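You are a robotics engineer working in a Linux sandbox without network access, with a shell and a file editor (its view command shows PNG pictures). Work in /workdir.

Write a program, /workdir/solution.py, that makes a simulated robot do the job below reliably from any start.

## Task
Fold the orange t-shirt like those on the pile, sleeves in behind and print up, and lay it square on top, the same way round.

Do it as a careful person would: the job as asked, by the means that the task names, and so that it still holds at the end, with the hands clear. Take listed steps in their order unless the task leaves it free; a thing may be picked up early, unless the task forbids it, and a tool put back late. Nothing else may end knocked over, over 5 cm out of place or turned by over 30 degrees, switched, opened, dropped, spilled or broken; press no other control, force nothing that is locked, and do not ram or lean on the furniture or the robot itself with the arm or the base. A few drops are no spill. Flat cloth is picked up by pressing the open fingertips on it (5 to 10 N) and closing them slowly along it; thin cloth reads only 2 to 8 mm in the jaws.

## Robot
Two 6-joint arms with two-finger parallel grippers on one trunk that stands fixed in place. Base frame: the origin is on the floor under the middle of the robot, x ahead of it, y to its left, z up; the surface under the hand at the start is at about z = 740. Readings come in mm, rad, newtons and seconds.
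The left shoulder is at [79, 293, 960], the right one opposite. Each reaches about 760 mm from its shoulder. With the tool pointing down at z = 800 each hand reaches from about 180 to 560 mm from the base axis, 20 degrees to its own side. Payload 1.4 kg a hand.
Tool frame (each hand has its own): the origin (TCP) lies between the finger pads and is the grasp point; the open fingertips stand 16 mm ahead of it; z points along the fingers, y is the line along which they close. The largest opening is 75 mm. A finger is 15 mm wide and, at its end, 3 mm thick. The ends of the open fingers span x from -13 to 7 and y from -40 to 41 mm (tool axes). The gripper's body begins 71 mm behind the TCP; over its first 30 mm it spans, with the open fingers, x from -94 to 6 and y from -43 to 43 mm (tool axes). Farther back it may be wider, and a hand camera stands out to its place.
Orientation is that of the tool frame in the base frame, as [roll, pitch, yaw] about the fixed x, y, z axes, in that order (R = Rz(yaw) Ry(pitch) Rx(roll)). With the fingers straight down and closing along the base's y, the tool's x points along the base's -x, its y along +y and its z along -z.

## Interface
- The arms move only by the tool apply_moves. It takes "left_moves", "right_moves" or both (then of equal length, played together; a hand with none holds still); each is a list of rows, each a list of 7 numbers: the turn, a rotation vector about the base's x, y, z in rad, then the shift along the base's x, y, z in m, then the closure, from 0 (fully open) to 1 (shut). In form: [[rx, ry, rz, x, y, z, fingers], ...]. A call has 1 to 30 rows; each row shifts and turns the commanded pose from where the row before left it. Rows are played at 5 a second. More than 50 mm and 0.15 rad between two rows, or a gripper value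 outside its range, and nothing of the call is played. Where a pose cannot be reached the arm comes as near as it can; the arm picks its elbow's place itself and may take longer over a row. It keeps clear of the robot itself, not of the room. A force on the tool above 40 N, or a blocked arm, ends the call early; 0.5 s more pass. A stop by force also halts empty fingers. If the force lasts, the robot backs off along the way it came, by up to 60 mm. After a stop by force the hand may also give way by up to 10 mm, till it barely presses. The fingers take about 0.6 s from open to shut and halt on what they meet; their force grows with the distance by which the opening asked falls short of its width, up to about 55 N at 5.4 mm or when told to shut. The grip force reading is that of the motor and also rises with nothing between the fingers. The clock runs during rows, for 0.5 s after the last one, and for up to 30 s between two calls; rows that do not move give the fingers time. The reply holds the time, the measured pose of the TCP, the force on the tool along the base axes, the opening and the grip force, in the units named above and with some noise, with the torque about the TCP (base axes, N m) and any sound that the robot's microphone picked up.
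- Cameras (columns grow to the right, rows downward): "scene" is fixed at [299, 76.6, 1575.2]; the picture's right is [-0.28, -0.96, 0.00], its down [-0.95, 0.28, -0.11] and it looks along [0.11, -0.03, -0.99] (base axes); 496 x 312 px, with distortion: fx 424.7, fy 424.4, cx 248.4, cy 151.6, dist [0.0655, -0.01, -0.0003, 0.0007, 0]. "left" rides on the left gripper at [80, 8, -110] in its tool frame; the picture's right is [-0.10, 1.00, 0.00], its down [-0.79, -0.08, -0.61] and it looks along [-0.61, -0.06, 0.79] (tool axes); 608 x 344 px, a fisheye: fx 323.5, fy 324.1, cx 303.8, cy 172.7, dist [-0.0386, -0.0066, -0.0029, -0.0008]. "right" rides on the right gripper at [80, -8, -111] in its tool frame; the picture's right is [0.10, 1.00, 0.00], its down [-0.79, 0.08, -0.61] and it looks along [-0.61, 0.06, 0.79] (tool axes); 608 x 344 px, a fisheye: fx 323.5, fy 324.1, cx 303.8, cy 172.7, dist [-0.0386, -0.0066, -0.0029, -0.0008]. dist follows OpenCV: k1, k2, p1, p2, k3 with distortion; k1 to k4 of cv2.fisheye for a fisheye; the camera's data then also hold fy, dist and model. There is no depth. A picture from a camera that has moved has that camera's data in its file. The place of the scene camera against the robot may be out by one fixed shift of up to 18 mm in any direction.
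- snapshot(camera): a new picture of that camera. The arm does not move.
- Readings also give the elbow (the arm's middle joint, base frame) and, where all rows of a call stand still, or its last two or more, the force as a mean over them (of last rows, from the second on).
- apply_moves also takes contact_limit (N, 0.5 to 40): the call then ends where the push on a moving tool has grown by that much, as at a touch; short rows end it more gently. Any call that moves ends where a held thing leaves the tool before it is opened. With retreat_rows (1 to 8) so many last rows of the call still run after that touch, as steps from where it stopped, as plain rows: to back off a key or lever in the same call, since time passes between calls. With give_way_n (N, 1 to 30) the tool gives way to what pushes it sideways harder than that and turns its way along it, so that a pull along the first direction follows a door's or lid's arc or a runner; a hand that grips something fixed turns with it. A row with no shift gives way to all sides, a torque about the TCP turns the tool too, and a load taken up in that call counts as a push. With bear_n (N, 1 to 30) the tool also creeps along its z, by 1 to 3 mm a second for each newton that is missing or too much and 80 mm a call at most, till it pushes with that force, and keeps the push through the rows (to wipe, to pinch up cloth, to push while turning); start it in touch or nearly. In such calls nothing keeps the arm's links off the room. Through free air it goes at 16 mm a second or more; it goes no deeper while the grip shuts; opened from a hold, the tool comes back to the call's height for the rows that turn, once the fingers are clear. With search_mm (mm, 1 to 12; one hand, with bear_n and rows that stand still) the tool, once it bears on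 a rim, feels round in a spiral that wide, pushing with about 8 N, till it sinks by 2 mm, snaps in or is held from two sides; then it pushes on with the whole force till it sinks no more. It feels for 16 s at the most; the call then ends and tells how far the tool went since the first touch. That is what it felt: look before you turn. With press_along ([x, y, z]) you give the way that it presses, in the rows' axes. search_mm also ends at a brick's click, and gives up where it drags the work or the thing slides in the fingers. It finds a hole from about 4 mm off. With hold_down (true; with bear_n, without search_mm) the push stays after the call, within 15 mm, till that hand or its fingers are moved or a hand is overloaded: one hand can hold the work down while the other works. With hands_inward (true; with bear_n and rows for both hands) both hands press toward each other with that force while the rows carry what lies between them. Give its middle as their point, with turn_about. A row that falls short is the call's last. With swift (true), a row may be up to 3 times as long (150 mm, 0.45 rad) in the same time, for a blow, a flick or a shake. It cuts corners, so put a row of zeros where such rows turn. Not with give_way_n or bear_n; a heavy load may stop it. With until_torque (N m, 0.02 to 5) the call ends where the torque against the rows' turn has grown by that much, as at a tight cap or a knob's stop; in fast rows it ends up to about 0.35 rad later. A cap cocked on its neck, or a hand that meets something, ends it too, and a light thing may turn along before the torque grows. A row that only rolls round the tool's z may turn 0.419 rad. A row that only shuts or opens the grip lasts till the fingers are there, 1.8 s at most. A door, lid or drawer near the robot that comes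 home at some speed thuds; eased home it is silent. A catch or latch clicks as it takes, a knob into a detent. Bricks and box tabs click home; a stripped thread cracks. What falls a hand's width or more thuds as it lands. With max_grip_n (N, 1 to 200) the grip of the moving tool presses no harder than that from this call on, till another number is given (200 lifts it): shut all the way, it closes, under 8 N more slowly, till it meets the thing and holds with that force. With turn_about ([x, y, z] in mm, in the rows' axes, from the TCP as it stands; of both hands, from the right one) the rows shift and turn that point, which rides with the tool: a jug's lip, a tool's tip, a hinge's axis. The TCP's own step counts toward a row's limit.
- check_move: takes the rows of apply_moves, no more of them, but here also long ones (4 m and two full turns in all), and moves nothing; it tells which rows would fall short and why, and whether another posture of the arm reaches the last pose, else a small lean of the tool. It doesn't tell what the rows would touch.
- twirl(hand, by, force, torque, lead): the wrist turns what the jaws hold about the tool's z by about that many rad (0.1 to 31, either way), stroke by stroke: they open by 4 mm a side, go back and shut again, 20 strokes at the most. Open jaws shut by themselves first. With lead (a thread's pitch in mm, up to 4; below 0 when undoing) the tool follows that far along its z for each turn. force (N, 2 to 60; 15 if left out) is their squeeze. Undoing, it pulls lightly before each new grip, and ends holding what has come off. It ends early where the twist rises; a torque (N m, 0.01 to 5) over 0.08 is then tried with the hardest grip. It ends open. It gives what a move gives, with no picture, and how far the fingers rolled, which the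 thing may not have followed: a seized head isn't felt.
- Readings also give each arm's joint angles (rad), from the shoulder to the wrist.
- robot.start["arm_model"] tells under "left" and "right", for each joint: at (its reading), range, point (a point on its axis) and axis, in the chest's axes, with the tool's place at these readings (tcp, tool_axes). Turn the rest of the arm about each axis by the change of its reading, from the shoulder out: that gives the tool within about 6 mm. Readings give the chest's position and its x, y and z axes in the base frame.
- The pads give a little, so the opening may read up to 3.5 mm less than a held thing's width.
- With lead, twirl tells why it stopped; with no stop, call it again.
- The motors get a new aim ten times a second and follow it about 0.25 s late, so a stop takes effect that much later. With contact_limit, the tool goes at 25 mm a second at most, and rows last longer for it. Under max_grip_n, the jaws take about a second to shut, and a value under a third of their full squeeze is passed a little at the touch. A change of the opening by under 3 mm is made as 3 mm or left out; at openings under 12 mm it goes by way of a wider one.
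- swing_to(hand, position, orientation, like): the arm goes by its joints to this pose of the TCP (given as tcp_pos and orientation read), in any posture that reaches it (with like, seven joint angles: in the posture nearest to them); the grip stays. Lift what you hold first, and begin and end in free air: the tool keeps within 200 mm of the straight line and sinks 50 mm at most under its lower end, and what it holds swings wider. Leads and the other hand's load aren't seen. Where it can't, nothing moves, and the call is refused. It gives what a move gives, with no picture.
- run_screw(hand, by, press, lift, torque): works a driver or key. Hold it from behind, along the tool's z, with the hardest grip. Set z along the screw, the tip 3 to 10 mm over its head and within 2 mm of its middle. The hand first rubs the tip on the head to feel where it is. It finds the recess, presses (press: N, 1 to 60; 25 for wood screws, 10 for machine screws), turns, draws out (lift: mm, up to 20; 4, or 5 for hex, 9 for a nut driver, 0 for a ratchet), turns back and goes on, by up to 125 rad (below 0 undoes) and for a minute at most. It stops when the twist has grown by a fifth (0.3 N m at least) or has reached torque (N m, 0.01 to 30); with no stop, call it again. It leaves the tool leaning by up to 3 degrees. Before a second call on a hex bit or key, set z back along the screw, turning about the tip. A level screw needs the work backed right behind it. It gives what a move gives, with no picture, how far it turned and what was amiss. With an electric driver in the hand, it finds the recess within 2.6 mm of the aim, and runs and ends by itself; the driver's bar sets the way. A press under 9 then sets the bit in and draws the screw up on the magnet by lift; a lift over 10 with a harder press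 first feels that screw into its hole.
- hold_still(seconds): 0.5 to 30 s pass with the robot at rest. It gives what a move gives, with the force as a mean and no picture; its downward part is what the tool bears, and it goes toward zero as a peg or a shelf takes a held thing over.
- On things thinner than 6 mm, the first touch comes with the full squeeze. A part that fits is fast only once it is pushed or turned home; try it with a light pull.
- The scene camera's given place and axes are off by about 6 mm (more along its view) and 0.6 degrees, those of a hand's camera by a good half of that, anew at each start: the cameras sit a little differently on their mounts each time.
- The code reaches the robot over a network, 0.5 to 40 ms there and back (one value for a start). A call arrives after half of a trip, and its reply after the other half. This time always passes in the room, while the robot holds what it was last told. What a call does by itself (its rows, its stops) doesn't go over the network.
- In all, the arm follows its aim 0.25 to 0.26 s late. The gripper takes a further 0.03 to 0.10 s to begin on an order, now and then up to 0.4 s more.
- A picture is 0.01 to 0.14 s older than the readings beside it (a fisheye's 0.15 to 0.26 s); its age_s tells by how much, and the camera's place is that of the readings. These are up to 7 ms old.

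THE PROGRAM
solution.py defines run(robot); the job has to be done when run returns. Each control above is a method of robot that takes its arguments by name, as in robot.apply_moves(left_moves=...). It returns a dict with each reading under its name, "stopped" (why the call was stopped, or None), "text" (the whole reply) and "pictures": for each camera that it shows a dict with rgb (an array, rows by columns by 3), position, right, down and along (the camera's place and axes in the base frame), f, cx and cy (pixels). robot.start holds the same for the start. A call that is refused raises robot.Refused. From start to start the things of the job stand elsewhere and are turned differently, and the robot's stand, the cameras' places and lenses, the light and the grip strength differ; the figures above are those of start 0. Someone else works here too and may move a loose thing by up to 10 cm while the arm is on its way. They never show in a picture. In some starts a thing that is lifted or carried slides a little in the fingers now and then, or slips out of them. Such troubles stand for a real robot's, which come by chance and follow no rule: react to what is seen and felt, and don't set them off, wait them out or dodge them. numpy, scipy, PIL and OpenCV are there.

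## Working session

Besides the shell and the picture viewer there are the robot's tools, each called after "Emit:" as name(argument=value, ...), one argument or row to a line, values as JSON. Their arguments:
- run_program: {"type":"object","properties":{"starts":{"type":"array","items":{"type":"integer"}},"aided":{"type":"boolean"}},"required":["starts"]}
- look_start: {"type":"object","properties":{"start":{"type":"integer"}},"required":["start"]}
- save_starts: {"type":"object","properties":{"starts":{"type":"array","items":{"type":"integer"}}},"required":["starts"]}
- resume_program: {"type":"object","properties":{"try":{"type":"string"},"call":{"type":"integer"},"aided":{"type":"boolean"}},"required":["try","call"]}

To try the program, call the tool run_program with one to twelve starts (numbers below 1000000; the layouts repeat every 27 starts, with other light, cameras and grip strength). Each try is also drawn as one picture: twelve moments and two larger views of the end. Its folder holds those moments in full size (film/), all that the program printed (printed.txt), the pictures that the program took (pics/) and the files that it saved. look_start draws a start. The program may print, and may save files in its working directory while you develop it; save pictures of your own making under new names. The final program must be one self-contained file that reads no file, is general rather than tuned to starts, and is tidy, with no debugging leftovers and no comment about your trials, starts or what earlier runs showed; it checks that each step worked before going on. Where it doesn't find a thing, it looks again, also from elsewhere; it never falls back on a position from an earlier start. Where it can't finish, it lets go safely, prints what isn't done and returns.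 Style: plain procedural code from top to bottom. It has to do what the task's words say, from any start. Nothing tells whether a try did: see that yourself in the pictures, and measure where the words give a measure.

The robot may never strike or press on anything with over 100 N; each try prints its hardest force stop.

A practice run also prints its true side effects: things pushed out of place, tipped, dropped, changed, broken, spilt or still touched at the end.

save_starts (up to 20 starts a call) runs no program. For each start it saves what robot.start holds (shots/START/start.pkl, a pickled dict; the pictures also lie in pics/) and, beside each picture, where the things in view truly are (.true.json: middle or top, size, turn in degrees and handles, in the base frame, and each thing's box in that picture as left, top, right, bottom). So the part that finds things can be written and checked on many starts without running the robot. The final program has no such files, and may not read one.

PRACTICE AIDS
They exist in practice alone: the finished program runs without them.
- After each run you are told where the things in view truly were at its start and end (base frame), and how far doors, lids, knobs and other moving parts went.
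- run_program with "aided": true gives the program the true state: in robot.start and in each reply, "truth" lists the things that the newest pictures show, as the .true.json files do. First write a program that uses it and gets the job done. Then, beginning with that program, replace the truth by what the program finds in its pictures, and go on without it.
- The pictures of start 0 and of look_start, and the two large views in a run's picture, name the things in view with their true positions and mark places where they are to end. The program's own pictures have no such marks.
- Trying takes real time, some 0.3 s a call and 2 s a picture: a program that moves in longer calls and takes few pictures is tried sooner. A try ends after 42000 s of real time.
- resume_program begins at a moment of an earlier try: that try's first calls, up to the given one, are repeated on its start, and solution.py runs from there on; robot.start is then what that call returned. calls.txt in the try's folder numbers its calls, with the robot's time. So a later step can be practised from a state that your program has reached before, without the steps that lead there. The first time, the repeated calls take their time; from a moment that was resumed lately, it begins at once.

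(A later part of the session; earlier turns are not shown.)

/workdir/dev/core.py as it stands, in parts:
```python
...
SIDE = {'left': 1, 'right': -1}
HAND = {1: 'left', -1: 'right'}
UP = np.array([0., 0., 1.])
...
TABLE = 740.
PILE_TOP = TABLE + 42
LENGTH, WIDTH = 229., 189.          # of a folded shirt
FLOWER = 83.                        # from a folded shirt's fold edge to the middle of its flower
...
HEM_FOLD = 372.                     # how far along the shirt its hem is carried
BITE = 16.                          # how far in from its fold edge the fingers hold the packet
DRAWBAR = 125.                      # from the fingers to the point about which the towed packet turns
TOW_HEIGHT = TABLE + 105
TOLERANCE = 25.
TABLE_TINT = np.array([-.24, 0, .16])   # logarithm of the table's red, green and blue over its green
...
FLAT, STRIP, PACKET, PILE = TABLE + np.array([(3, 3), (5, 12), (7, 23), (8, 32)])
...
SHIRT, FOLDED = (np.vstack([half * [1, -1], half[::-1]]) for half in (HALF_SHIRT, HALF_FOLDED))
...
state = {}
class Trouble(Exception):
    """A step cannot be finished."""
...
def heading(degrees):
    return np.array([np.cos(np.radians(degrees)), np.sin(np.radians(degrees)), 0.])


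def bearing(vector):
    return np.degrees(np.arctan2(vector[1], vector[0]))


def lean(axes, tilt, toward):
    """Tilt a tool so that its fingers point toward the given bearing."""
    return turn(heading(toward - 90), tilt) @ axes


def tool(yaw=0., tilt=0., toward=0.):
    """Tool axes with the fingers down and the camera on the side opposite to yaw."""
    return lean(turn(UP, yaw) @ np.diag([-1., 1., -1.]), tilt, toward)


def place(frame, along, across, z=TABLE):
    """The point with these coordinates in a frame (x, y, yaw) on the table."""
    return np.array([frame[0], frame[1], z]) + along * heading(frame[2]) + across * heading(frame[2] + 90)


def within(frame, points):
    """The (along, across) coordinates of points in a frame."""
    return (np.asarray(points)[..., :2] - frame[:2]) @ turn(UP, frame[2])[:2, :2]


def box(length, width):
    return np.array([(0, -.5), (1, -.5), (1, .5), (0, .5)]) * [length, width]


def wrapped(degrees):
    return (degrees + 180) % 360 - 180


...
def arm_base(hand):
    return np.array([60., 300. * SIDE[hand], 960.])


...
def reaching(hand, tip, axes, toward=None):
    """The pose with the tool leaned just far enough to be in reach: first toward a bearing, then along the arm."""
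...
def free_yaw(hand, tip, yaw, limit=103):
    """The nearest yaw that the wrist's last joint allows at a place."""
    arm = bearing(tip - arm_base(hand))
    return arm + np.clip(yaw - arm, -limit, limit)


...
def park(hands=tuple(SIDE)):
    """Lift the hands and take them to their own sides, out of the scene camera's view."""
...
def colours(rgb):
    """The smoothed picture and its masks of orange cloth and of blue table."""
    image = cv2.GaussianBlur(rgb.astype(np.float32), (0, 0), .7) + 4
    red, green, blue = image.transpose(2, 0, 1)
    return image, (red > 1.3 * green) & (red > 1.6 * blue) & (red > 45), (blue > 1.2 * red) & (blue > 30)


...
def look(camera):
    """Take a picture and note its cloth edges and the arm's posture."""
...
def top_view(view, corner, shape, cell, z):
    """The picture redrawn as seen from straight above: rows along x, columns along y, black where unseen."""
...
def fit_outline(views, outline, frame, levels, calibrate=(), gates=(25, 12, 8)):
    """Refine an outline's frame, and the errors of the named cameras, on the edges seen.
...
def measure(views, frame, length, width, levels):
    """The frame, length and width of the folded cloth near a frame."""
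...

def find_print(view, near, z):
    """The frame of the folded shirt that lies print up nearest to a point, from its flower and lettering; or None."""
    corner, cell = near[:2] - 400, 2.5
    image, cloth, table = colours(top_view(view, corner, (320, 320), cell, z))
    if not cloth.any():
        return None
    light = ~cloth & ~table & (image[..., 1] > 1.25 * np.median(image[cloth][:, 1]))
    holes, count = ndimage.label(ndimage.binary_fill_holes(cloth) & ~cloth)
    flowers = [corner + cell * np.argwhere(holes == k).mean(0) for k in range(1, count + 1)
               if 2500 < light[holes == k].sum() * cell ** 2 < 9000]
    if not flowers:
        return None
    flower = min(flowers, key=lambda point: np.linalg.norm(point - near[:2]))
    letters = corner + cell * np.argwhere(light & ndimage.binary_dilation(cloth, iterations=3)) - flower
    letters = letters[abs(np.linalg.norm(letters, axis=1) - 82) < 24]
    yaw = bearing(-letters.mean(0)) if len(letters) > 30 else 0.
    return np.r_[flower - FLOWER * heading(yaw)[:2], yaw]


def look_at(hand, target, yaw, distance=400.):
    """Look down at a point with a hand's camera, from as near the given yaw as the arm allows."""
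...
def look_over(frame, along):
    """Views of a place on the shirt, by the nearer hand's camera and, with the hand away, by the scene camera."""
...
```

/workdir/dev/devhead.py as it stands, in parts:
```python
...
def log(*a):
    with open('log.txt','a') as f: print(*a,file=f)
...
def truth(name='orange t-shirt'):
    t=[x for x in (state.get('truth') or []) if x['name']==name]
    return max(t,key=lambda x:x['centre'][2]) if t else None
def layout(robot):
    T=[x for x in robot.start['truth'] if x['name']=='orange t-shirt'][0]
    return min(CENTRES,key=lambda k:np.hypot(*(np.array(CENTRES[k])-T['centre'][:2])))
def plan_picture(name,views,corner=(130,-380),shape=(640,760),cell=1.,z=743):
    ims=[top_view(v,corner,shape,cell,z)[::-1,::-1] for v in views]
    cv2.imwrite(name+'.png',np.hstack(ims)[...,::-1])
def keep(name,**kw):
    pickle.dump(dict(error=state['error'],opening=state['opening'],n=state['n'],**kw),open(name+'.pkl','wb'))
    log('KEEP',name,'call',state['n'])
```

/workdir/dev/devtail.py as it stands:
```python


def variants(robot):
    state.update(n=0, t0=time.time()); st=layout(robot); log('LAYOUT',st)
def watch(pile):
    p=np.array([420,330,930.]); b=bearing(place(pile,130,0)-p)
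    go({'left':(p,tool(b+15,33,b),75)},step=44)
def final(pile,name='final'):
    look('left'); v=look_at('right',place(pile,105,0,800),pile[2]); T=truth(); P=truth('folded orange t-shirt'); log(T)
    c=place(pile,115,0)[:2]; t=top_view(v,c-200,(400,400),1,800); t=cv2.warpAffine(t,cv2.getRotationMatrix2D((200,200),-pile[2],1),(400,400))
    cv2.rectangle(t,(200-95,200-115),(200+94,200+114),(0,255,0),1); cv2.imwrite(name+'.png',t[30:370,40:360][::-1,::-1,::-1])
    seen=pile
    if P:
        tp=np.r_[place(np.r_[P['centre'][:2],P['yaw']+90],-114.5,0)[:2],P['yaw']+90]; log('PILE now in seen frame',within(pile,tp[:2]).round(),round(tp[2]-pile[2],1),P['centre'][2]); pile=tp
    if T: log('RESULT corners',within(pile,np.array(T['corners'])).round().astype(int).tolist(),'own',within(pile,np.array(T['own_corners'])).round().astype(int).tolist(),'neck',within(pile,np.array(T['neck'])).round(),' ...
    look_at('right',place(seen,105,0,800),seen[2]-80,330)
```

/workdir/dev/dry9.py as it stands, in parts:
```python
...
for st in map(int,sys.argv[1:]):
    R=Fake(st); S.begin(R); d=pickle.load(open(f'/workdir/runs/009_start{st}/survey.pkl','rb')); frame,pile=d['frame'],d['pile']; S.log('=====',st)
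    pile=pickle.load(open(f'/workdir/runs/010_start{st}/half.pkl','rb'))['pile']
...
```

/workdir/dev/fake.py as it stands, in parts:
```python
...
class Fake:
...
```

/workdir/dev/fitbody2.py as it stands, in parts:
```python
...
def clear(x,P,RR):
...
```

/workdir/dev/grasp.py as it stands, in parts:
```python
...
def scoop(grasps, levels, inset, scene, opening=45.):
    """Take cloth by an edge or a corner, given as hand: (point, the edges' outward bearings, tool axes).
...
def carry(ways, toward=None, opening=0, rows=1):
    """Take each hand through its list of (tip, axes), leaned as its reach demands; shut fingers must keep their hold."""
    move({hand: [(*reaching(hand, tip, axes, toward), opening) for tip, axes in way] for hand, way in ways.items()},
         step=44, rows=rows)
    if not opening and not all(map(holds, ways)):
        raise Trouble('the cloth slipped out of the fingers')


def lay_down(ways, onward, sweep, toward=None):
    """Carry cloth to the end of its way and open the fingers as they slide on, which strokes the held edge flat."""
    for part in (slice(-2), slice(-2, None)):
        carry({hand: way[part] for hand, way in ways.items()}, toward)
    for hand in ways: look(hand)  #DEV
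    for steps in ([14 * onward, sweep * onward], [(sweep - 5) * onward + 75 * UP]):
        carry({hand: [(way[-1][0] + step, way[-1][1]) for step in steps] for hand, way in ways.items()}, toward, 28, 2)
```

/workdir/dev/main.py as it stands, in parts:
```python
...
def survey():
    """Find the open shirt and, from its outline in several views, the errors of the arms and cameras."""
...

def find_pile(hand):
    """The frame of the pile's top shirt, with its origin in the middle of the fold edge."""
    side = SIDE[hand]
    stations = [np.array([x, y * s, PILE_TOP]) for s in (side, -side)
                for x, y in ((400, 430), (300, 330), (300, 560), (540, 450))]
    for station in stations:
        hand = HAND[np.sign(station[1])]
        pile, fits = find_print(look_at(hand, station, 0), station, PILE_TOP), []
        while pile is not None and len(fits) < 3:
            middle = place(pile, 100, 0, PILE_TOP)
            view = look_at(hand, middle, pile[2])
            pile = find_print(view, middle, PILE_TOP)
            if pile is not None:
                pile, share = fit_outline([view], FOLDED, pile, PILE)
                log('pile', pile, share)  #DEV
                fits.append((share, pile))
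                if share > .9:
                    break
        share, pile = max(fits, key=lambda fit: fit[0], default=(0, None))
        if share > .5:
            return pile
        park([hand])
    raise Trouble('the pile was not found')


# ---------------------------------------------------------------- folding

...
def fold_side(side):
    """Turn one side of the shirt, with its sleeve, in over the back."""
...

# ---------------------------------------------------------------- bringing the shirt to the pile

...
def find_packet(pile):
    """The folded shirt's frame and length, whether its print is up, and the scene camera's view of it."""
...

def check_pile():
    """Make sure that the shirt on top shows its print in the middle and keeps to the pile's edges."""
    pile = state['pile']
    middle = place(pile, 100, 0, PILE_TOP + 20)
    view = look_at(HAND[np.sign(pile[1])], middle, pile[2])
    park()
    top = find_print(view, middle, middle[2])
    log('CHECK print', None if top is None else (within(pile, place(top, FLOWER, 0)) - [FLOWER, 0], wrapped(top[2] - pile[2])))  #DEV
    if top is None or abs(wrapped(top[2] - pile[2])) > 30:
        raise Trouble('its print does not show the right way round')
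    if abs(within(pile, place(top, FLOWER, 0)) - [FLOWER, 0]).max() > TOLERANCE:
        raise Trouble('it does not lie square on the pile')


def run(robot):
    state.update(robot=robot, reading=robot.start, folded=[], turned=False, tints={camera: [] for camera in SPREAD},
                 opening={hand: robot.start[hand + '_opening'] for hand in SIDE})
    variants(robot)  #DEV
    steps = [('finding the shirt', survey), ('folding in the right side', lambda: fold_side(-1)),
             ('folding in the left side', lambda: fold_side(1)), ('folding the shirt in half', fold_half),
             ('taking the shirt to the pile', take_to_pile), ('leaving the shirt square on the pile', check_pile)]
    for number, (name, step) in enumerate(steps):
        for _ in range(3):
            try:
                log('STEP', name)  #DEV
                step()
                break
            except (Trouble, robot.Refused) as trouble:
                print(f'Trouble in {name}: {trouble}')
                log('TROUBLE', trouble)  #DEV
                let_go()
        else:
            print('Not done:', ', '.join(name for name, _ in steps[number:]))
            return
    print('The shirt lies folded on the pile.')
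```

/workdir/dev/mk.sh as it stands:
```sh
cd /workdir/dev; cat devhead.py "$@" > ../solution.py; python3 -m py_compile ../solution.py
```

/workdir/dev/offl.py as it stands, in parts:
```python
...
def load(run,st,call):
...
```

View /workdir/tmp/m.png

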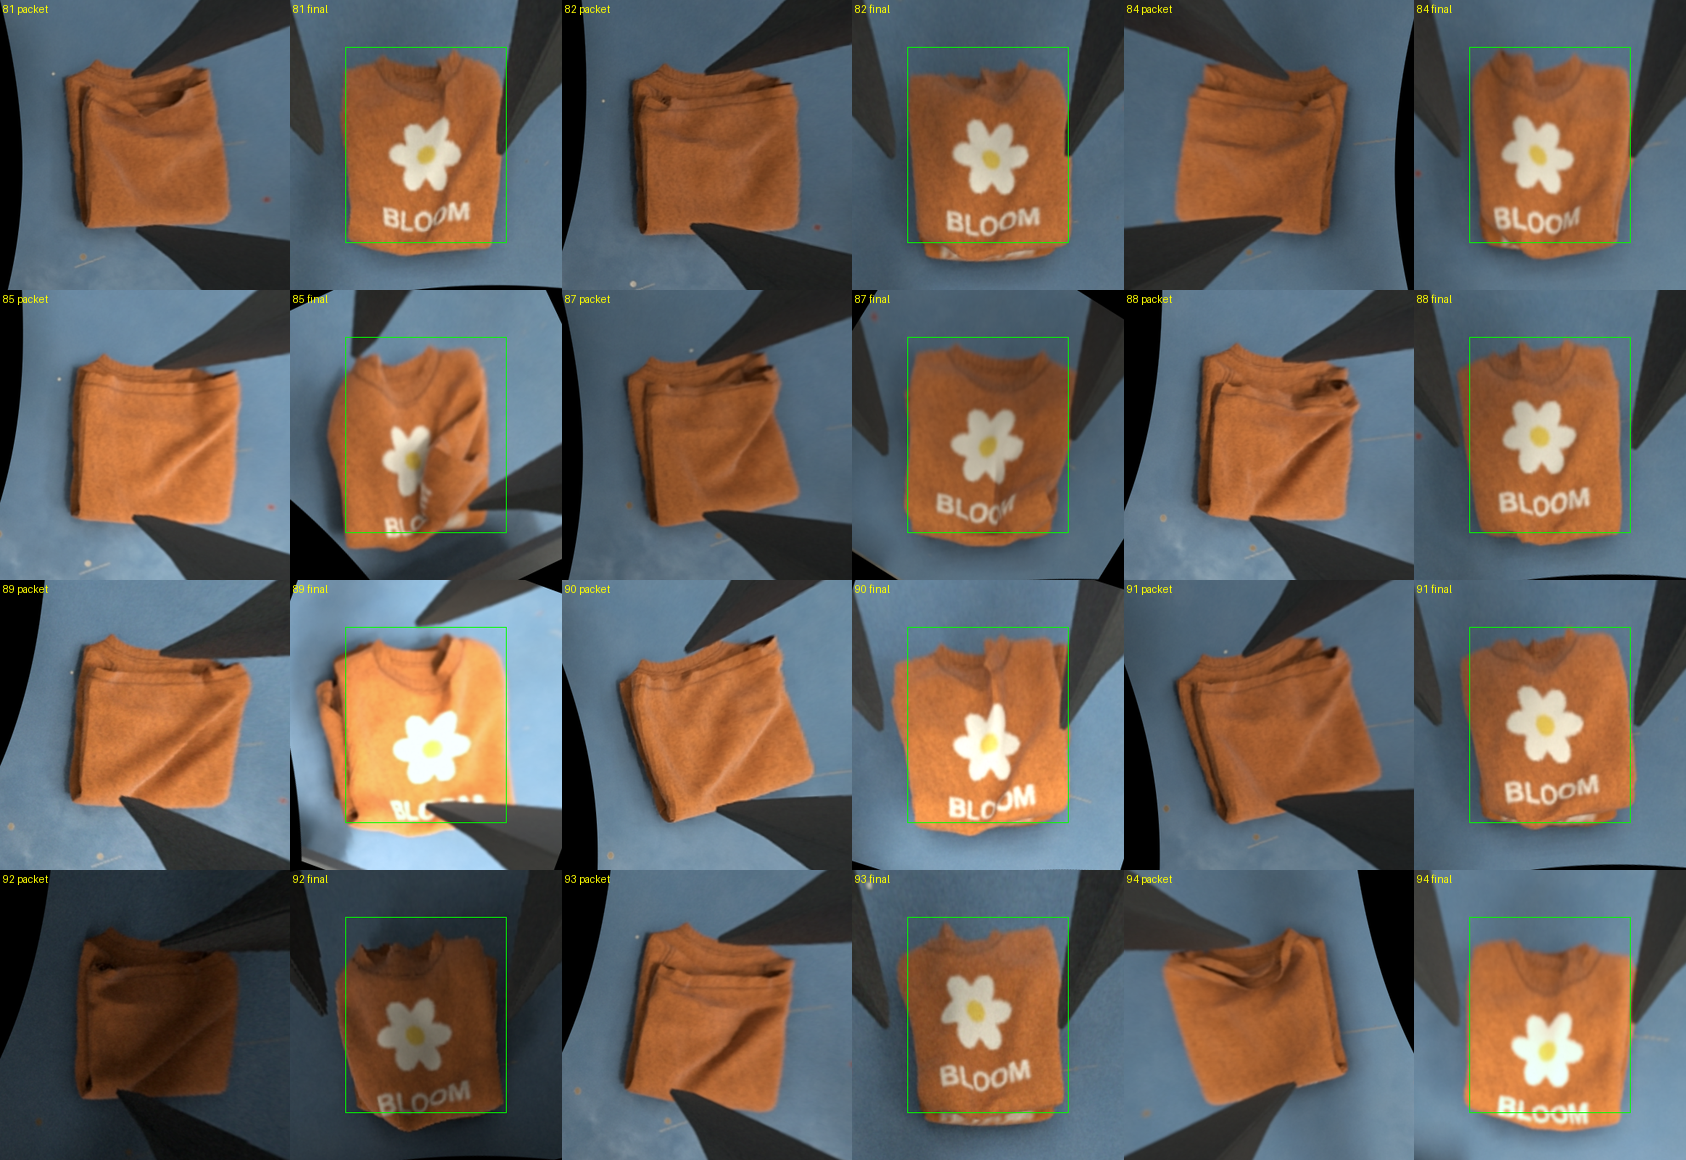

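```bash
cd /workdir/dev; cat obs.py zoom.py stack.py; grep -n 'snapshot' ../runs/014_start87/calls.txt | tail -18 | cut -c1-60 | tr '\n' ';'; python3 obs.py 014 85 87 90 92 84 93
```

```text
import glob,re,subprocess,sys
a=[]; run=sys.argv[1]
for st in sys.argv[2:]:
    L=open(f'/workdir/runs/{run}_start{st}/log.txt').read().split('\n'); c=[int(re.findall(r'c(\d+) ',l)[0]) for l in L if ' take_to_pile ' in l]; e=[int(re.findall(r'c(\d+) ',l)[0]) for l in L if ' lay_down ' in l][-1]
    a.append(f'{run}:{st}:'+','.join(map(str,[k+1 for k in c]+[e+1]))+'@215,170,415,270r')
subprocess.run(['python3','zoom.py',str(len(c)+1),'2']+a)
import sys,glob
from PIL import Image, ImageDraw
# zoom.py cols scale run:start:call[@x0,y0,x1,y1][r] ...
cols=int(sys.argv[1]); sc=float(sys.argv[2]); ims=[]
for a in sys.argv[3:]:
    run,st,ns=a.split(':'); rot=ns.endswith('r'); ns=ns.rstrip('r'); ns,*b=ns.split('@')
    D=(glob.glob(f'/workdir/runs/{run}_start{st}')+glob.glob(f'/workdir/runs/{run}_start{st}_*'))[0]
    calls=[int(l.split()[0]) for l in open(D+'/calls.txt') if 'snapshot' in l]; pics=[p for p in sorted(glob.glob(D+'/pics/*.png')) if '/000_' not in p]
    calls=calls[len(calls)-len(pics):]
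    for n in ns.split(','):
        if int(n) not in calls: print('missing',a,n); continue
        i=Image.open(pics[calls.index(int(n))]).convert('RGB')
        if b: i=i.crop([int(x) for x in b[0].split(',')])
        if rot: i=i.rotate(180)
        ims.append((f'{st}:c{n}',i.resize((int(i.width*sc),int(i.height*sc)),Image.LANCZOS)))
w=max(i.width for _,i in ims); h=max(i.height for _,i in ims); W=Image.new('RGB',(w*cols,h*((len(ims)+cols-1)//cols))); d=ImageDraw.Draw(W)
for k,(n,i) in enumerate(ims): W.paste(i,(w*(k%cols),h*(k//cols))); d.text((w*(k%cols)+3,h*(k//cols)+3),n,fill=(255,255,0))
W.save('/workdir/tmp/m.png')
import subprocess,sys,shlex
from PIL import Image
A=[]
for a in sys.argv[1:]:
    subprocess.run(['python3']+shlex.split(a),cwd='/workdir/dev'); A.append(Image.open('/workdir/tmp/m.png').copy())
W=Image.new('RGB',(max(a.width for a in A),sum(a.height for a in A))); y=0
for a in A: W.paste(a,(0,y)); y+=a.height
W.save('/workdir/tmp/m.png')
94:94 107.2 s snapshot;98:98 113.6 s snapshot;99:99 113.6 s snapshot;103:103 117.5 s snapshot;106:106 120.7 s snapshot;108:108 124.3 s snapshot;109:109 124.3 s snapshot;112:112 131.6 s snapshot;113:113 131.7 s snapshot;115:115 133.7 s snapshot;116:116 133.8 s snapshot;118:118 135.6 s snapshot;119:119 135.6 s snapshot;122:122 138.0 s snapshot;125:125 140.3 s snapshot;128:128 144.6 s snapshot;131:131 148.7 s snapshot;134:134 152.7 s snapshot;
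```

View /workdir/tmp/m.png

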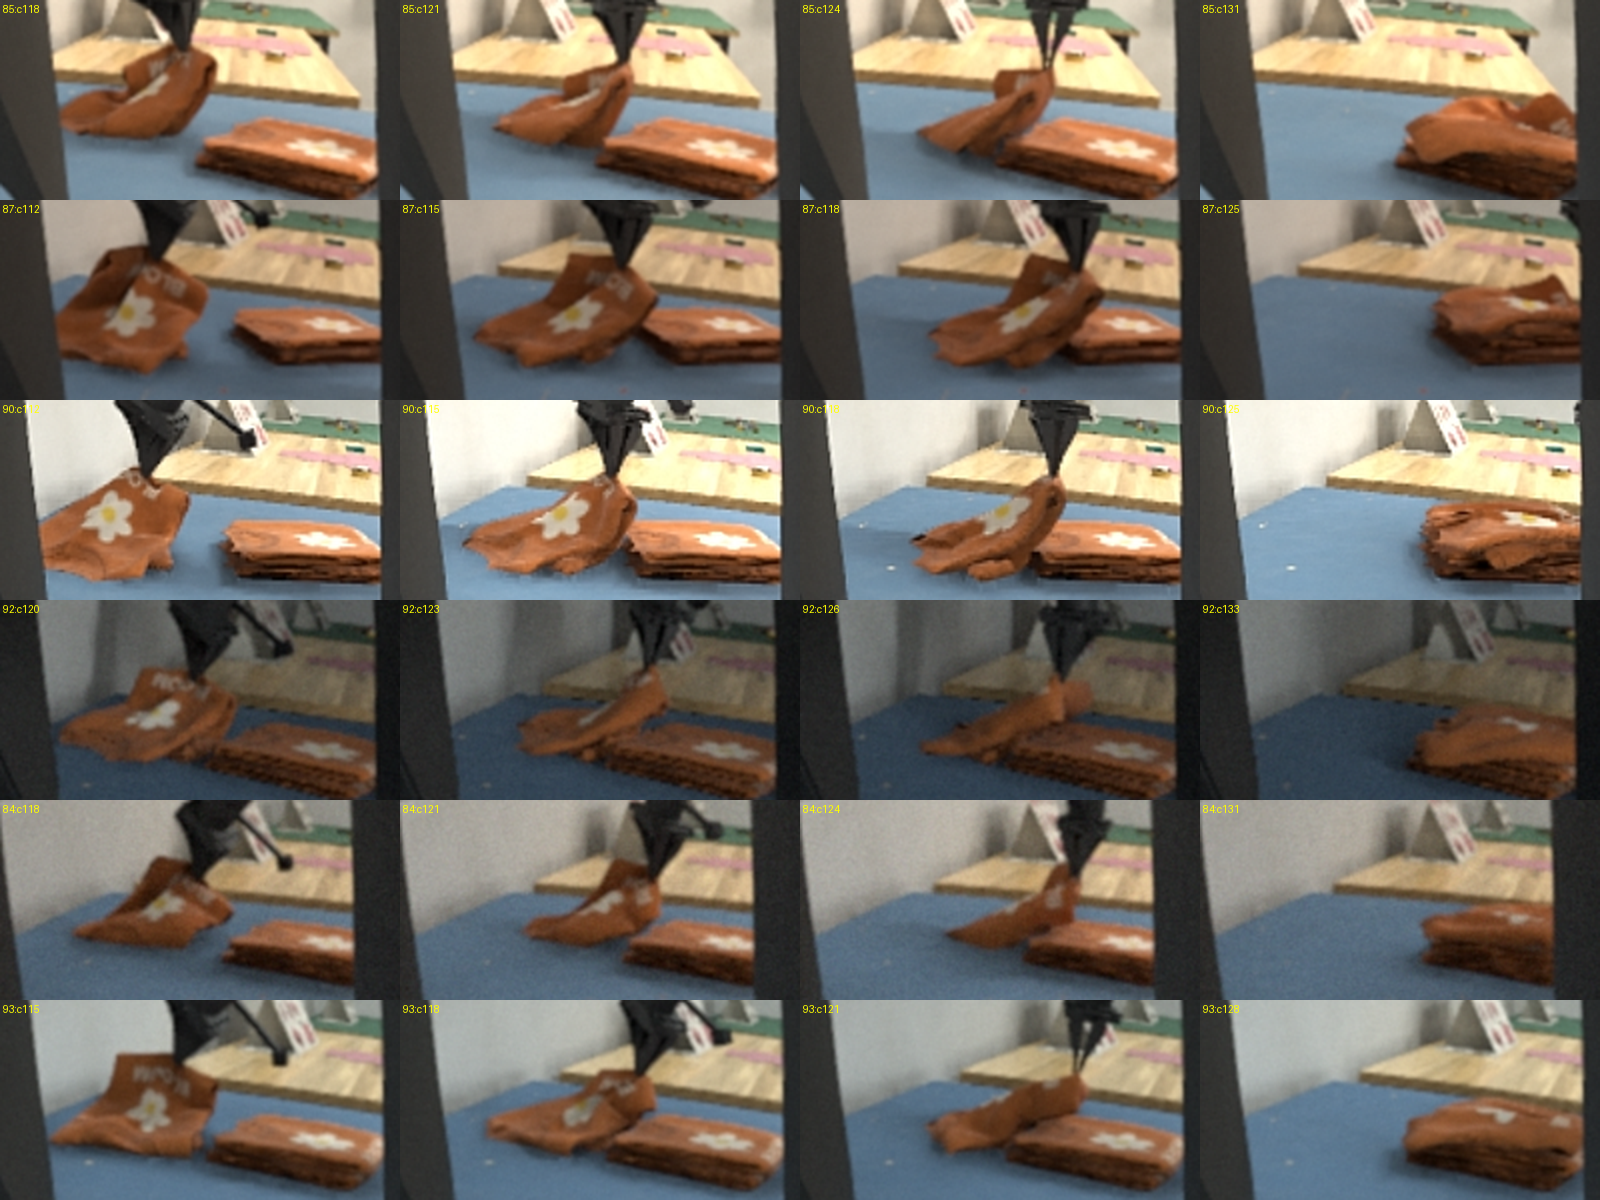

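```bash
cd /workdir/dev; cat > aft.py <<'E'
import re,subprocess,sys
a=[]; run=sys.argv[1]
for st in sys.argv[2:]:
    L=open(f'/workdir/runs/{run}_start{st}/log.txt').read().split('\n'); c=[int(re.findall(r'c(\d+) ',l)[0]) for l in L if ' roll_over ' in l]; t=[int(re.findall(r'c(\d+) ',l)[0]) for l in L if ' take_to_pile ' in l]
    a.append(f'{run}:{st}:{c[0]+1},{c[-1]+1},{t[0]+2},{t[2]+2}')
subprocess.run(['python3','zoom.py','4','.66']+a)
E
python3 aft.py 014 85 87 90 92 93
```

```text
(no output)
```

View /workdir/tmp/m.png

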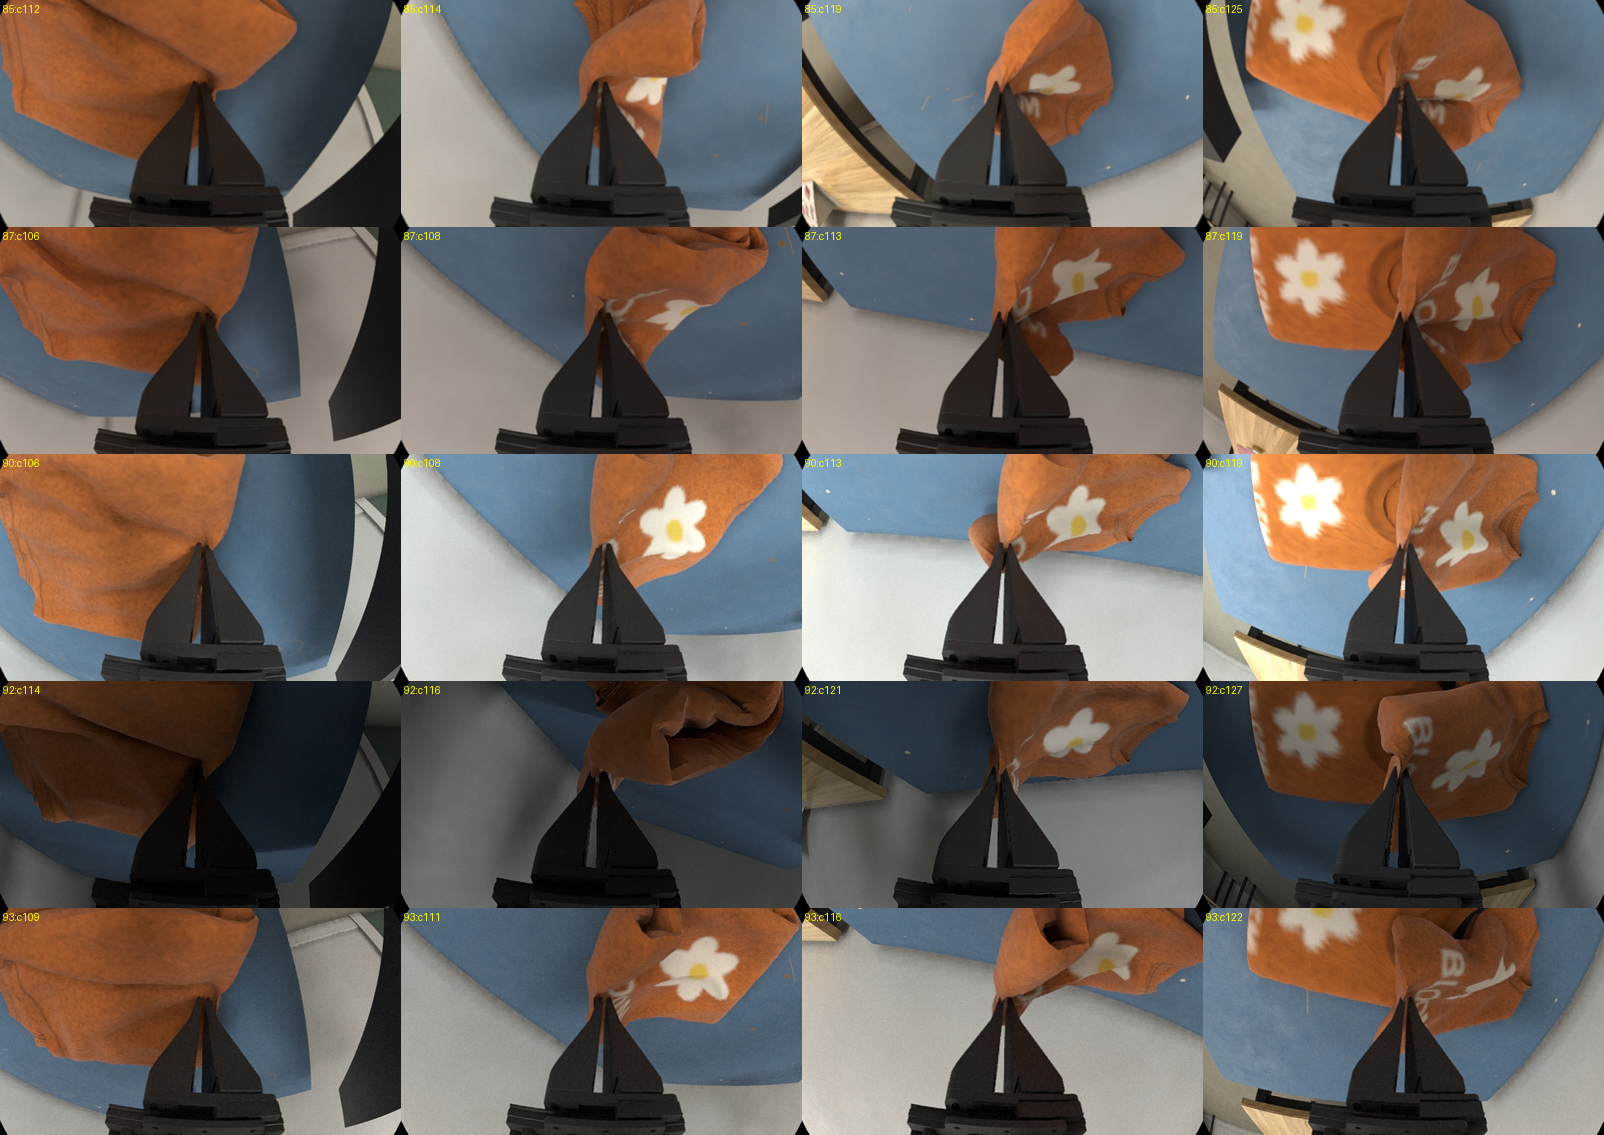

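```bash
cd /workdir/dev; grep -h -B1 '!!' ../runs/014_start*/log.txt | cut -c1-170 | head -12; grep -E 'lay_down' ../runs/014_start85/log.txt | tail -4 | cut -c1-120; mkdir -p old14; cp core.py grasp.py main.py devtail.py old14/; python3 - <<'E'
s=open('core.py').read()
s=s.replace("""BITE = 16.                          # how far in from its fold edge the fingers hold the packet
""","""BITE = 16.                          # how far in from its fold edge the fingers hold the packet
HAND_GAP = 116.                     # between the hands when both hold the fold edge
""")
s=s.replace("""TOW_HEIGHT = TABLE + 105
""","""TOW_LOW, TOW_HIGH = TABLE + 32, TABLE + 105
TOW_LEAN, TOW_RAKE = 0., 0.
""")
s=s.replace('''def find_print(view, near, z):
    """The frame of the folded shirt that lies print up nearest to a point, from its flower and lettering; or None."""
    corner, cell = near[:2] - 400, 2.5
    image, cloth, table = colours(top_view(view, corner, (320, 320), cell, z))''','''def find_print(view, near, reach=150):
    """The frame of the folded shirt that lies print up near a point, from its flower and lettering; or None."""
    corner, cell = near[:2] - 400, 2.5
    image, cloth, table = colours(top_view(view, corner, (320, 320), cell, near[2]))''')
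s=s.replace('''    if not flowers:
        return None
    flower = min(flowers, key=lambda point: np.linalg.norm(point - near[:2]))
''','''    distances = [np.linalg.norm(flower - near[:2]) for flower in flowers]
    if min(distances, default=np.inf) > reach:
        return None
    flower = flowers[np.argmin(distances)]
''')
open('core.py','w').write(s)

s=open('main.py').read()
a=s.index('def find_pile'); b=s.index('# ---------------------------------------------------------------- folding')
s=s[:a]+'''def find_pile():
    """Find the pile's top shirt; its frame has the origin in the middle of the fold edge."""
    stations = [place(state['pile'], 100, 0, PILE_TOP)] if 'pile' in state else []
    stations += [np.array([x, y * side, PILE_TOP]) for x, y in ((400, 430), (300, 380), (300, 560), (540, 450))
                 for side in (-1, 1)]
    for station in stations:
        hand = HAND[np.sign(station[1])]
        pile, fits = find_print(look_at(hand, station, 0), station, 240), []
        while pile is not None and len(fits) < 3:
            middle = place(pile, 100, 0, PILE_TOP)
            view = look_at(hand, middle, pile[2])
            pile = find_print(view, middle)
            if pile is not None:
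                pile, share = fit_outline([view], FOLDED, pile, PILE)
                log('pile', pile, share)  #DEV
                fits.append((share, pile))
                if share > .9:
                    break
        park([hand])
        share, pile = max(fits, key=lambda fit: fit[0], default=(0, None))
        if share > .5:
            state['pile'] = pile
            return
    raise Trouble('the pile was not found')


'''+s[b:]
a=s.index('# ---------------------------------------------------------------- bringing'); b=s.index('def check_pile')
s=s[:a]+'''def find_packet():
    """Measure the folded shirt. Gives its length, whether its print is up, and the scene camera's view."""
    views = look_over(state['shirt'], LENGTH / 2)
    printed = find_print(views[0], place(state['shirt'], FLOWER, 0, PACKET[1]))
    plan_picture('packet' if printed is None else 'flipped', views, corner=place(state['shirt'], 115, 0)[:2] - 200, shape=(400, 400), z=752); log(truth())  #DEV
    packet, length, width = measure(views, state['shirt'] if printed is None else printed, LENGTH, WIDTH, PACKET)
    keep('half' if printed is None else 'flipped', frame=packet, pile=state['pile'], length=length, width=width)  #DEV
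    if abs(length - LENGTH) > 2 * TOLERANCE or abs(width - WIDTH) > 2 * TOLERANCE:
        raise Trouble('the folded shirt is not the right size')
    state['shirt'] = packet
    return length, printed is not None, views[-1]


def turn_over():
    """Lift the packet by its fold edge with both hands till it hangs, and lay it out again with the print up."""
    length, print_up, scene = find_packet()
    if print_up:
        return
    packet, pile_side = state['shirt'], np.sign(state['pile'][1])
    grasps = {hand: (place(packet, 0, side * HAND_GAP / 2), [packet[2] + 180], tool(packet[2] - 90 * side, 11, packet[2]))
              for hand, side in SIDE.items()}
    tips = scoop(grasps, PACKET, 20, scene, 40)[1]
    gap = np.linalg.norm(tips['left'] - tips['right'])

    def both_hands(path, directions):
        return {hand: [(point + side * gap / 2 * heading(direction + 90), tool(direction - 90 * side))
                       for point, direction in zip(path, directions)] for hand, side in SIDE.items()}

    direction = 15 * pile_side
    top = np.array([275., -10 * pile_side, TABLE + length + HANG])
    end = np.r_[top[:2], TABLE + 26] + (length + 30) * heading(direction)
    start = (tips['left'] + tips['right']) / 2 + UP * 26
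    carry(both_hands(np.linspace(start, top, 9)[1:], np.linspace(packet[2], direction, 9)[1:]))
    look('left'); look('scene')  #DEV
    state['shirt'] = np.r_[end[:2] + BITE * heading(direction)[:2], direction + 180]
    lay_down(both_hands(np.linspace(top, end, 11)[1:], [direction] * 10), heading(direction), 35)
    park()
    if not find_packet()[1]:
        raise Trouble('the print does not show')


# ---------------------------------------------------------------- bringing the shirt to the pile

def way_round(hand, start, direction, pile):
    """The hand's path and the packet's directions round the pile's collar end, and then straight along its top.

    The packet trails the hand. Its middle is led along a curve that leaves it square to the pile."""
    inward = -SIDE[hand]
    middle = start * [1, 1, 0] + TABLE * UP - DRAWBAR * heading(direction)
    aside = inward * within(pile, middle)[1]
    path, directions = np.array([middle + DRAWBAR * heading(direction)]), [direction]
    for room in range(200, 100, -5) if aside > 40 else []:
        turning = place(pile, LENGTH + room, 0)
        marks = np.array([middle, middle + heading(direction) * .45 * np.linalg.norm(turning - middle),
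                          place(pile, LENGTH + room + 10, inward * min(130, aside / 2)), turning,
                          place(pile, LENGTH + room - 70, 0)])
        curve, shares = BPoly(marks[:, None], [0, 1]), np.linspace(0, 1, 200)
        directions = bearing(curve(shares, 1).T)
        path = curve(shares) + DRAWBAR * np.array([heading(d) for d in directions])
        if np.linalg.norm((path - arm_base(hand))[100:, :2], axis=1).max() < 745 - room / 2:
            break
    log('round', direction, 'room', locals().get('room'))  #DEV
    path = np.vstack([path, place(pile, 0, 0)])
    directions = np.unwrap(np.r_[direction, directions, pile[2] + 180], period=360)[1:]
    run = np.r_[0, np.cumsum(np.linalg.norm(np.diff(path, axis=0), axis=1))]
    even = np.linspace(0, run[-1], max(4, int(run[-1] / 30)))
    return np.array([np.interp(even, run, column) for column in path.T]).T, np.interp(even, run, directions)


def towing(hand, path, directions, pile):
    """The hand's poses along its path: low over the table, high over the pile's edge, and down again onto the pile."""
    poses = []
    for point, direction in zip(path, directions):
        fold_edge = within(pile, point + np.outer([-.5, 0, .5], WIDTH * heading(direction + 90)))
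        clearance = np.linalg.norm(fold_edge - np.clip(fold_edge, [-50, -WIDTH / 2], [LENGTH, WIDTH / 2]), axis=1).min()
        landing = PILE_TOP + 22 + .55 * np.linalg.norm(point - path[-1])
        tip = np.r_[point[:2], min(np.interp(clearance, [10, 70], [TOW_HIGH, TOW_LOW]), landing)]
        yaw = free_yaw(hand, tip, direction - 90 * SIDE[hand], 112)
        poses.append((tip, lean(tool(yaw, TOW_LEAN, yaw), np.interp(clearance, [10, 70], [TOW_RAKE, 0]), direction + 180)))
    return poses


def take_to_pile():
    """Take the packet by the middle of its fold edge and tow it onto the pile from the collar end."""
    find_pile()
    length, print_up, scene = find_packet()
    if not print_up:
        raise Trouble('the print does not show')
    packet, pile = state['shirt'], state['pile']
    hand = HAND[np.sign(pile[1])]
    direction = wrapped(packet[2] + 180)
    yaw = direction - 90 * SIDE[hand]
    grasp = place(packet, 0, 0), [direction], lean(tool(yaw, TOW_LEAN, yaw), 11, direction + 180)
    start = scoop({hand: grasp}, PACKET, 20, scene, 40)[1][hand]
    watch(pile)  #DEV
    target = np.r_[place(pile, 6, -7 * SIDE[hand])[:2], pile[2]]
    path, directions = way_round(hand, start, direction, target)
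    way = towing(hand, path, directions, pile)
    for first in range(1, len(way) - 3, 4):
        state['shirt'] = np.r_[path[first, :2], directions[first] + 180]
        carry({hand: way[first:min(first + 4, len(way) - 3)]})
        look('left'); look(hand)  #DEV
    lay_down({hand: way[-3:]}, -heading(pile[2]), 35)
    final(pile)  #DEV


'''+s[b:]
s=s.replace("top = find_print(view, middle, middle[2])","top = find_print(view, middle)")
s=s.replace("folded=[], turned=False, tints","folded=[], tints")
a=s.index("    steps = [("); b=s.index("    for number, (name")
s=s[:a]+'''    steps = [('finding the shirt', survey), ('finding the pile', find_pile),
             ('folding in the right side', lambda: fold_side(-1)), ('folding in the left side', lambda: fold_side(1)),
             ('folding the shirt in half', fold_half), ('turning the print up', turn_over),
             ('taking the shirt to the pile', take_to_pile), ('leaving the shirt square on the pile', check_pile)]
'''+s[b:]
s=s.replace("def find_packet():","HANG = 10\n\n\ndef find_packet():")
open('main.py','w').write(s)
s=open('devtail.py').read()
a=s.index('def variants'); b=s.index('def watch')
s=s[:a]+'''def variants(robot):
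    global TOW_HIGH, TOW_LEAN, TOW_RAKE
    state.update(n=0, t0=time.time()); st=layout(robot)
    h,TOW_LEAN,TOW_RAKE={0:(105,15,0),4:(105,15,0),9:(105,15,0),1:(105,15,30),7:(105,15,30),13:(105,15,30),3:(85,15,0),6:(85,15,0),11:(85,15,0),8:(85,15,30),10:(85,15,30),12:(85,15,30)}[st]; TOW_HIGH=TABLE+h; log('LAYOUT',st,h,TOW_LEAN,TOW_RAKE)
'''+s[b:]
open('devtail.py','w').write(s)
E
cat > dry.py <<'E'
from fake import *
open('log.txt','w')
import matplotlib; matplotlib.use('Agg'); import matplotlib.pyplot as plt
sts=list(map(int,sys.argv[1:])); fig,ax=plt.subplots(3,4,figsize=(16,12)); tw=S.towing
for st,A in zip(sts,ax.flat):
    R=Fake(st); R.Refused=KeyError; d=pickle.load(open(f'/workdir/runs/009_start{st}/survey.pkl','rb')); frame=d['frame']; S.log('=====',st); S.state.clear()
    pile=pickle.load(open(f'/workdir/runs/011_start{st}/half.pkl','rb'))['pile']
    S.layout=lambda r:st; S.match_outline=lambda v,o,g,*a,**k:frame if k.get('spin') else g
    S.fit_outline=lambda v,o,f,*a,**k:(f,1.); S.find_pile=lambda:S.state.update(pile=pile)
    S.find_print=lambda v,near,*a:(S.state['pile'] if near[2]>790 else S.state['shirt'] if abs(S.wrapped(S.state['shirt'][2]))>90 else None)
    def towing(hand,path,dirs,pile,*a):
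        w=tw(hand,path,dirs,pile,*a); B=np.array([S.place(pile,*q) for q in S.box(229,189)[[0,1,2,3,0]]]); A.plot(-B[:,1],B[:,0],'r')
        for k,((t,R_),dd) in enumerate(zip(w,dirs)):
            A.plot(-t[1],t[0],'k.'); 
            if k%2==0:
                B=np.array([S.place(np.r_[t[:2],dd+180],*q) for q in (S.box(229,189)-[10,0])[[0,1,2,3,0]]]); A.plot(-B[:,1],B[:,0],'b',lw=.4)
                A.text(-t[1],t[0],'%d/%d'%(t[2]-740,np.degrees(np.arccos(-S.reaching(hand,t,R_)[1][2,2]))),fontsize=9)
        A.set_aspect(1); A.set_title(str(st)); return w
    S.towing=towing
    S.run(R)
plt.tight_layout(); plt.savefig('/workdir/tmp/m.png',dpi=95)
E
sh mk.sh core.py grasp.py main.py devtail.py; python3 dry.py 0 1 3 4 6 7 8 9 10 11 12 13 2>&1 | sort | uniq -c;  grep -E '=====|\?\?' ../tmp/dry/log.txt | awk '/=====/{s=$2} /\?\?/{print s,$0}' | cut -c1-70 | grep -v '^13'
```

```text
 c126 lay_down t=140/1700 |r [ 286 -275  843] e=[ 1 -1  4] re=0 tilt=0 op=3.1
 c127 lay_down t=141/1732 |r [ 229 -246  806] e=[1 2 2] re=1 tilt=1 op=3.1
 c129 lay_down t=142/1773 |r [ 197 -232  803] e=[ 1  1 -1] re=0 tilt=0 op=28.4
 c130 lay_down t=143/1791 |r [ 193 -234  874] e=[-7  0 -5] re=1 tilt=1 op=28.4
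      1     ^^^^^^^^^^^^^^^^^
      1     import matplotlib; matplotlib.use('Agg'); import matplotlib.pyplot as plt
      1   File "/workdir/dev/dry.py", line 3, in <module>
      1 ModuleNotFoundError: No module named 'matplotlib'
      1 Traceback (most recent call last):
```

```bash
cd /workdir/dev; cat > dry.py <<'E'
from fake import *
import cv2
open('log.txt','w')
sts=list(map(int,sys.argv[1:])); IM=np.full((3*380,4*400,3),255,np.uint8); tw=S.towing
for n,st in enumerate(sts):
    R=Fake(st); R.Refused=KeyError; d=pickle.load(open(f'/workdir/runs/009_start{st}/survey.pkl','rb')); frame=d['frame']; S.log('=====',st); S.state.clear()
    pile=pickle.load(open(f'/workdir/runs/011_start{st}/half.pkl','rb'))['pile']
    S.layout=lambda r:st; S.match_outline=lambda v,o,g,*a,**k:frame if k.get('spin') else g
    S.fit_outline=lambda v,o,f,*a,**k:(f,1.); S.find_pile=lambda:S.state.update(pile=pile)
    S.find_print=lambda v,near,*a:(S.state['pile'] if near[2]>790 else S.state['shirt'] if abs(S.wrapped(S.state['shirt'][2]))>90 else None)
    px=lambda p:np.round(np.stack([400*(n%4)+(130-np.asarray(p)[...,1])/2,380*(n//4)+(930-np.asarray(p)[...,0])/2],-1)).astype(np.int32)
    def towing(hand,path,dirs,pile,*a):
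        w=tw(hand,path,dirs,pile,*a); cv2.polylines(IM,[px([S.place(pile,*q) for q in S.box(229,189)])],True,(0,0,255),2)
        for k,((t,R_),dd) in enumerate(zip(w,dirs)):
            if k%2==0: cv2.polylines(IM,[px([S.place(np.r_[t[:2],dd+180],*q) for q in S.box(229,189)-[10,0]])],True,(255,180,150),1)
        for k,((t,R_),dd) in enumerate(zip(w,dirs)):
            cv2.circle(IM,tuple(px(t).tolist()),2,(0,0,0),-1)
            if k%2==0: cv2.putText(IM,'%d/%d'%(t[2]-740,np.degrees(np.arccos(-S.reaching(hand,t,R_)[1][2,2]))),tuple(px(t).tolist()),0,.4,(0,0,0))
        cv2.putText(IM,str(st),tuple(px([900,100]).tolist()),0,.7,(0,0,0)); return w
    S.towing=towing
    S.run(R)
cv2.imwrite('/workdir/tmp/m.png',IM)
E
python3 dry.py 0 1 3 4 6 7 8 9 10 11 12 13 2>&1 | sort | uniq -c;  grep -E '=====|\?\?' ../tmp/dry/log.txt | awk '/=====/{s=$2} /\?\?/{print s,$0}' | cut -c1-70 | grep -v '^13'
```

```text
     12 The shirt lies folded on the pile.
4    ?? limit right [ 228. -251.  804.] q6 116 span 197
4    ?? limit right [ 222. -248.  804.] q6 118 span 193
4    ?? limit right [ 212. -243.  804.] q6 121 span 187
4    ?? limit right [ 203. -239.  804.] q6 124 span 182
4    ?? limit right [ 205. -240.  842.] q6 123 span 207
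4    ?? limit right [ 207. -241.  879.] q6 122 span 235
4    ?? limit right [ 218. -230.  906.] q6 116 span 259
```

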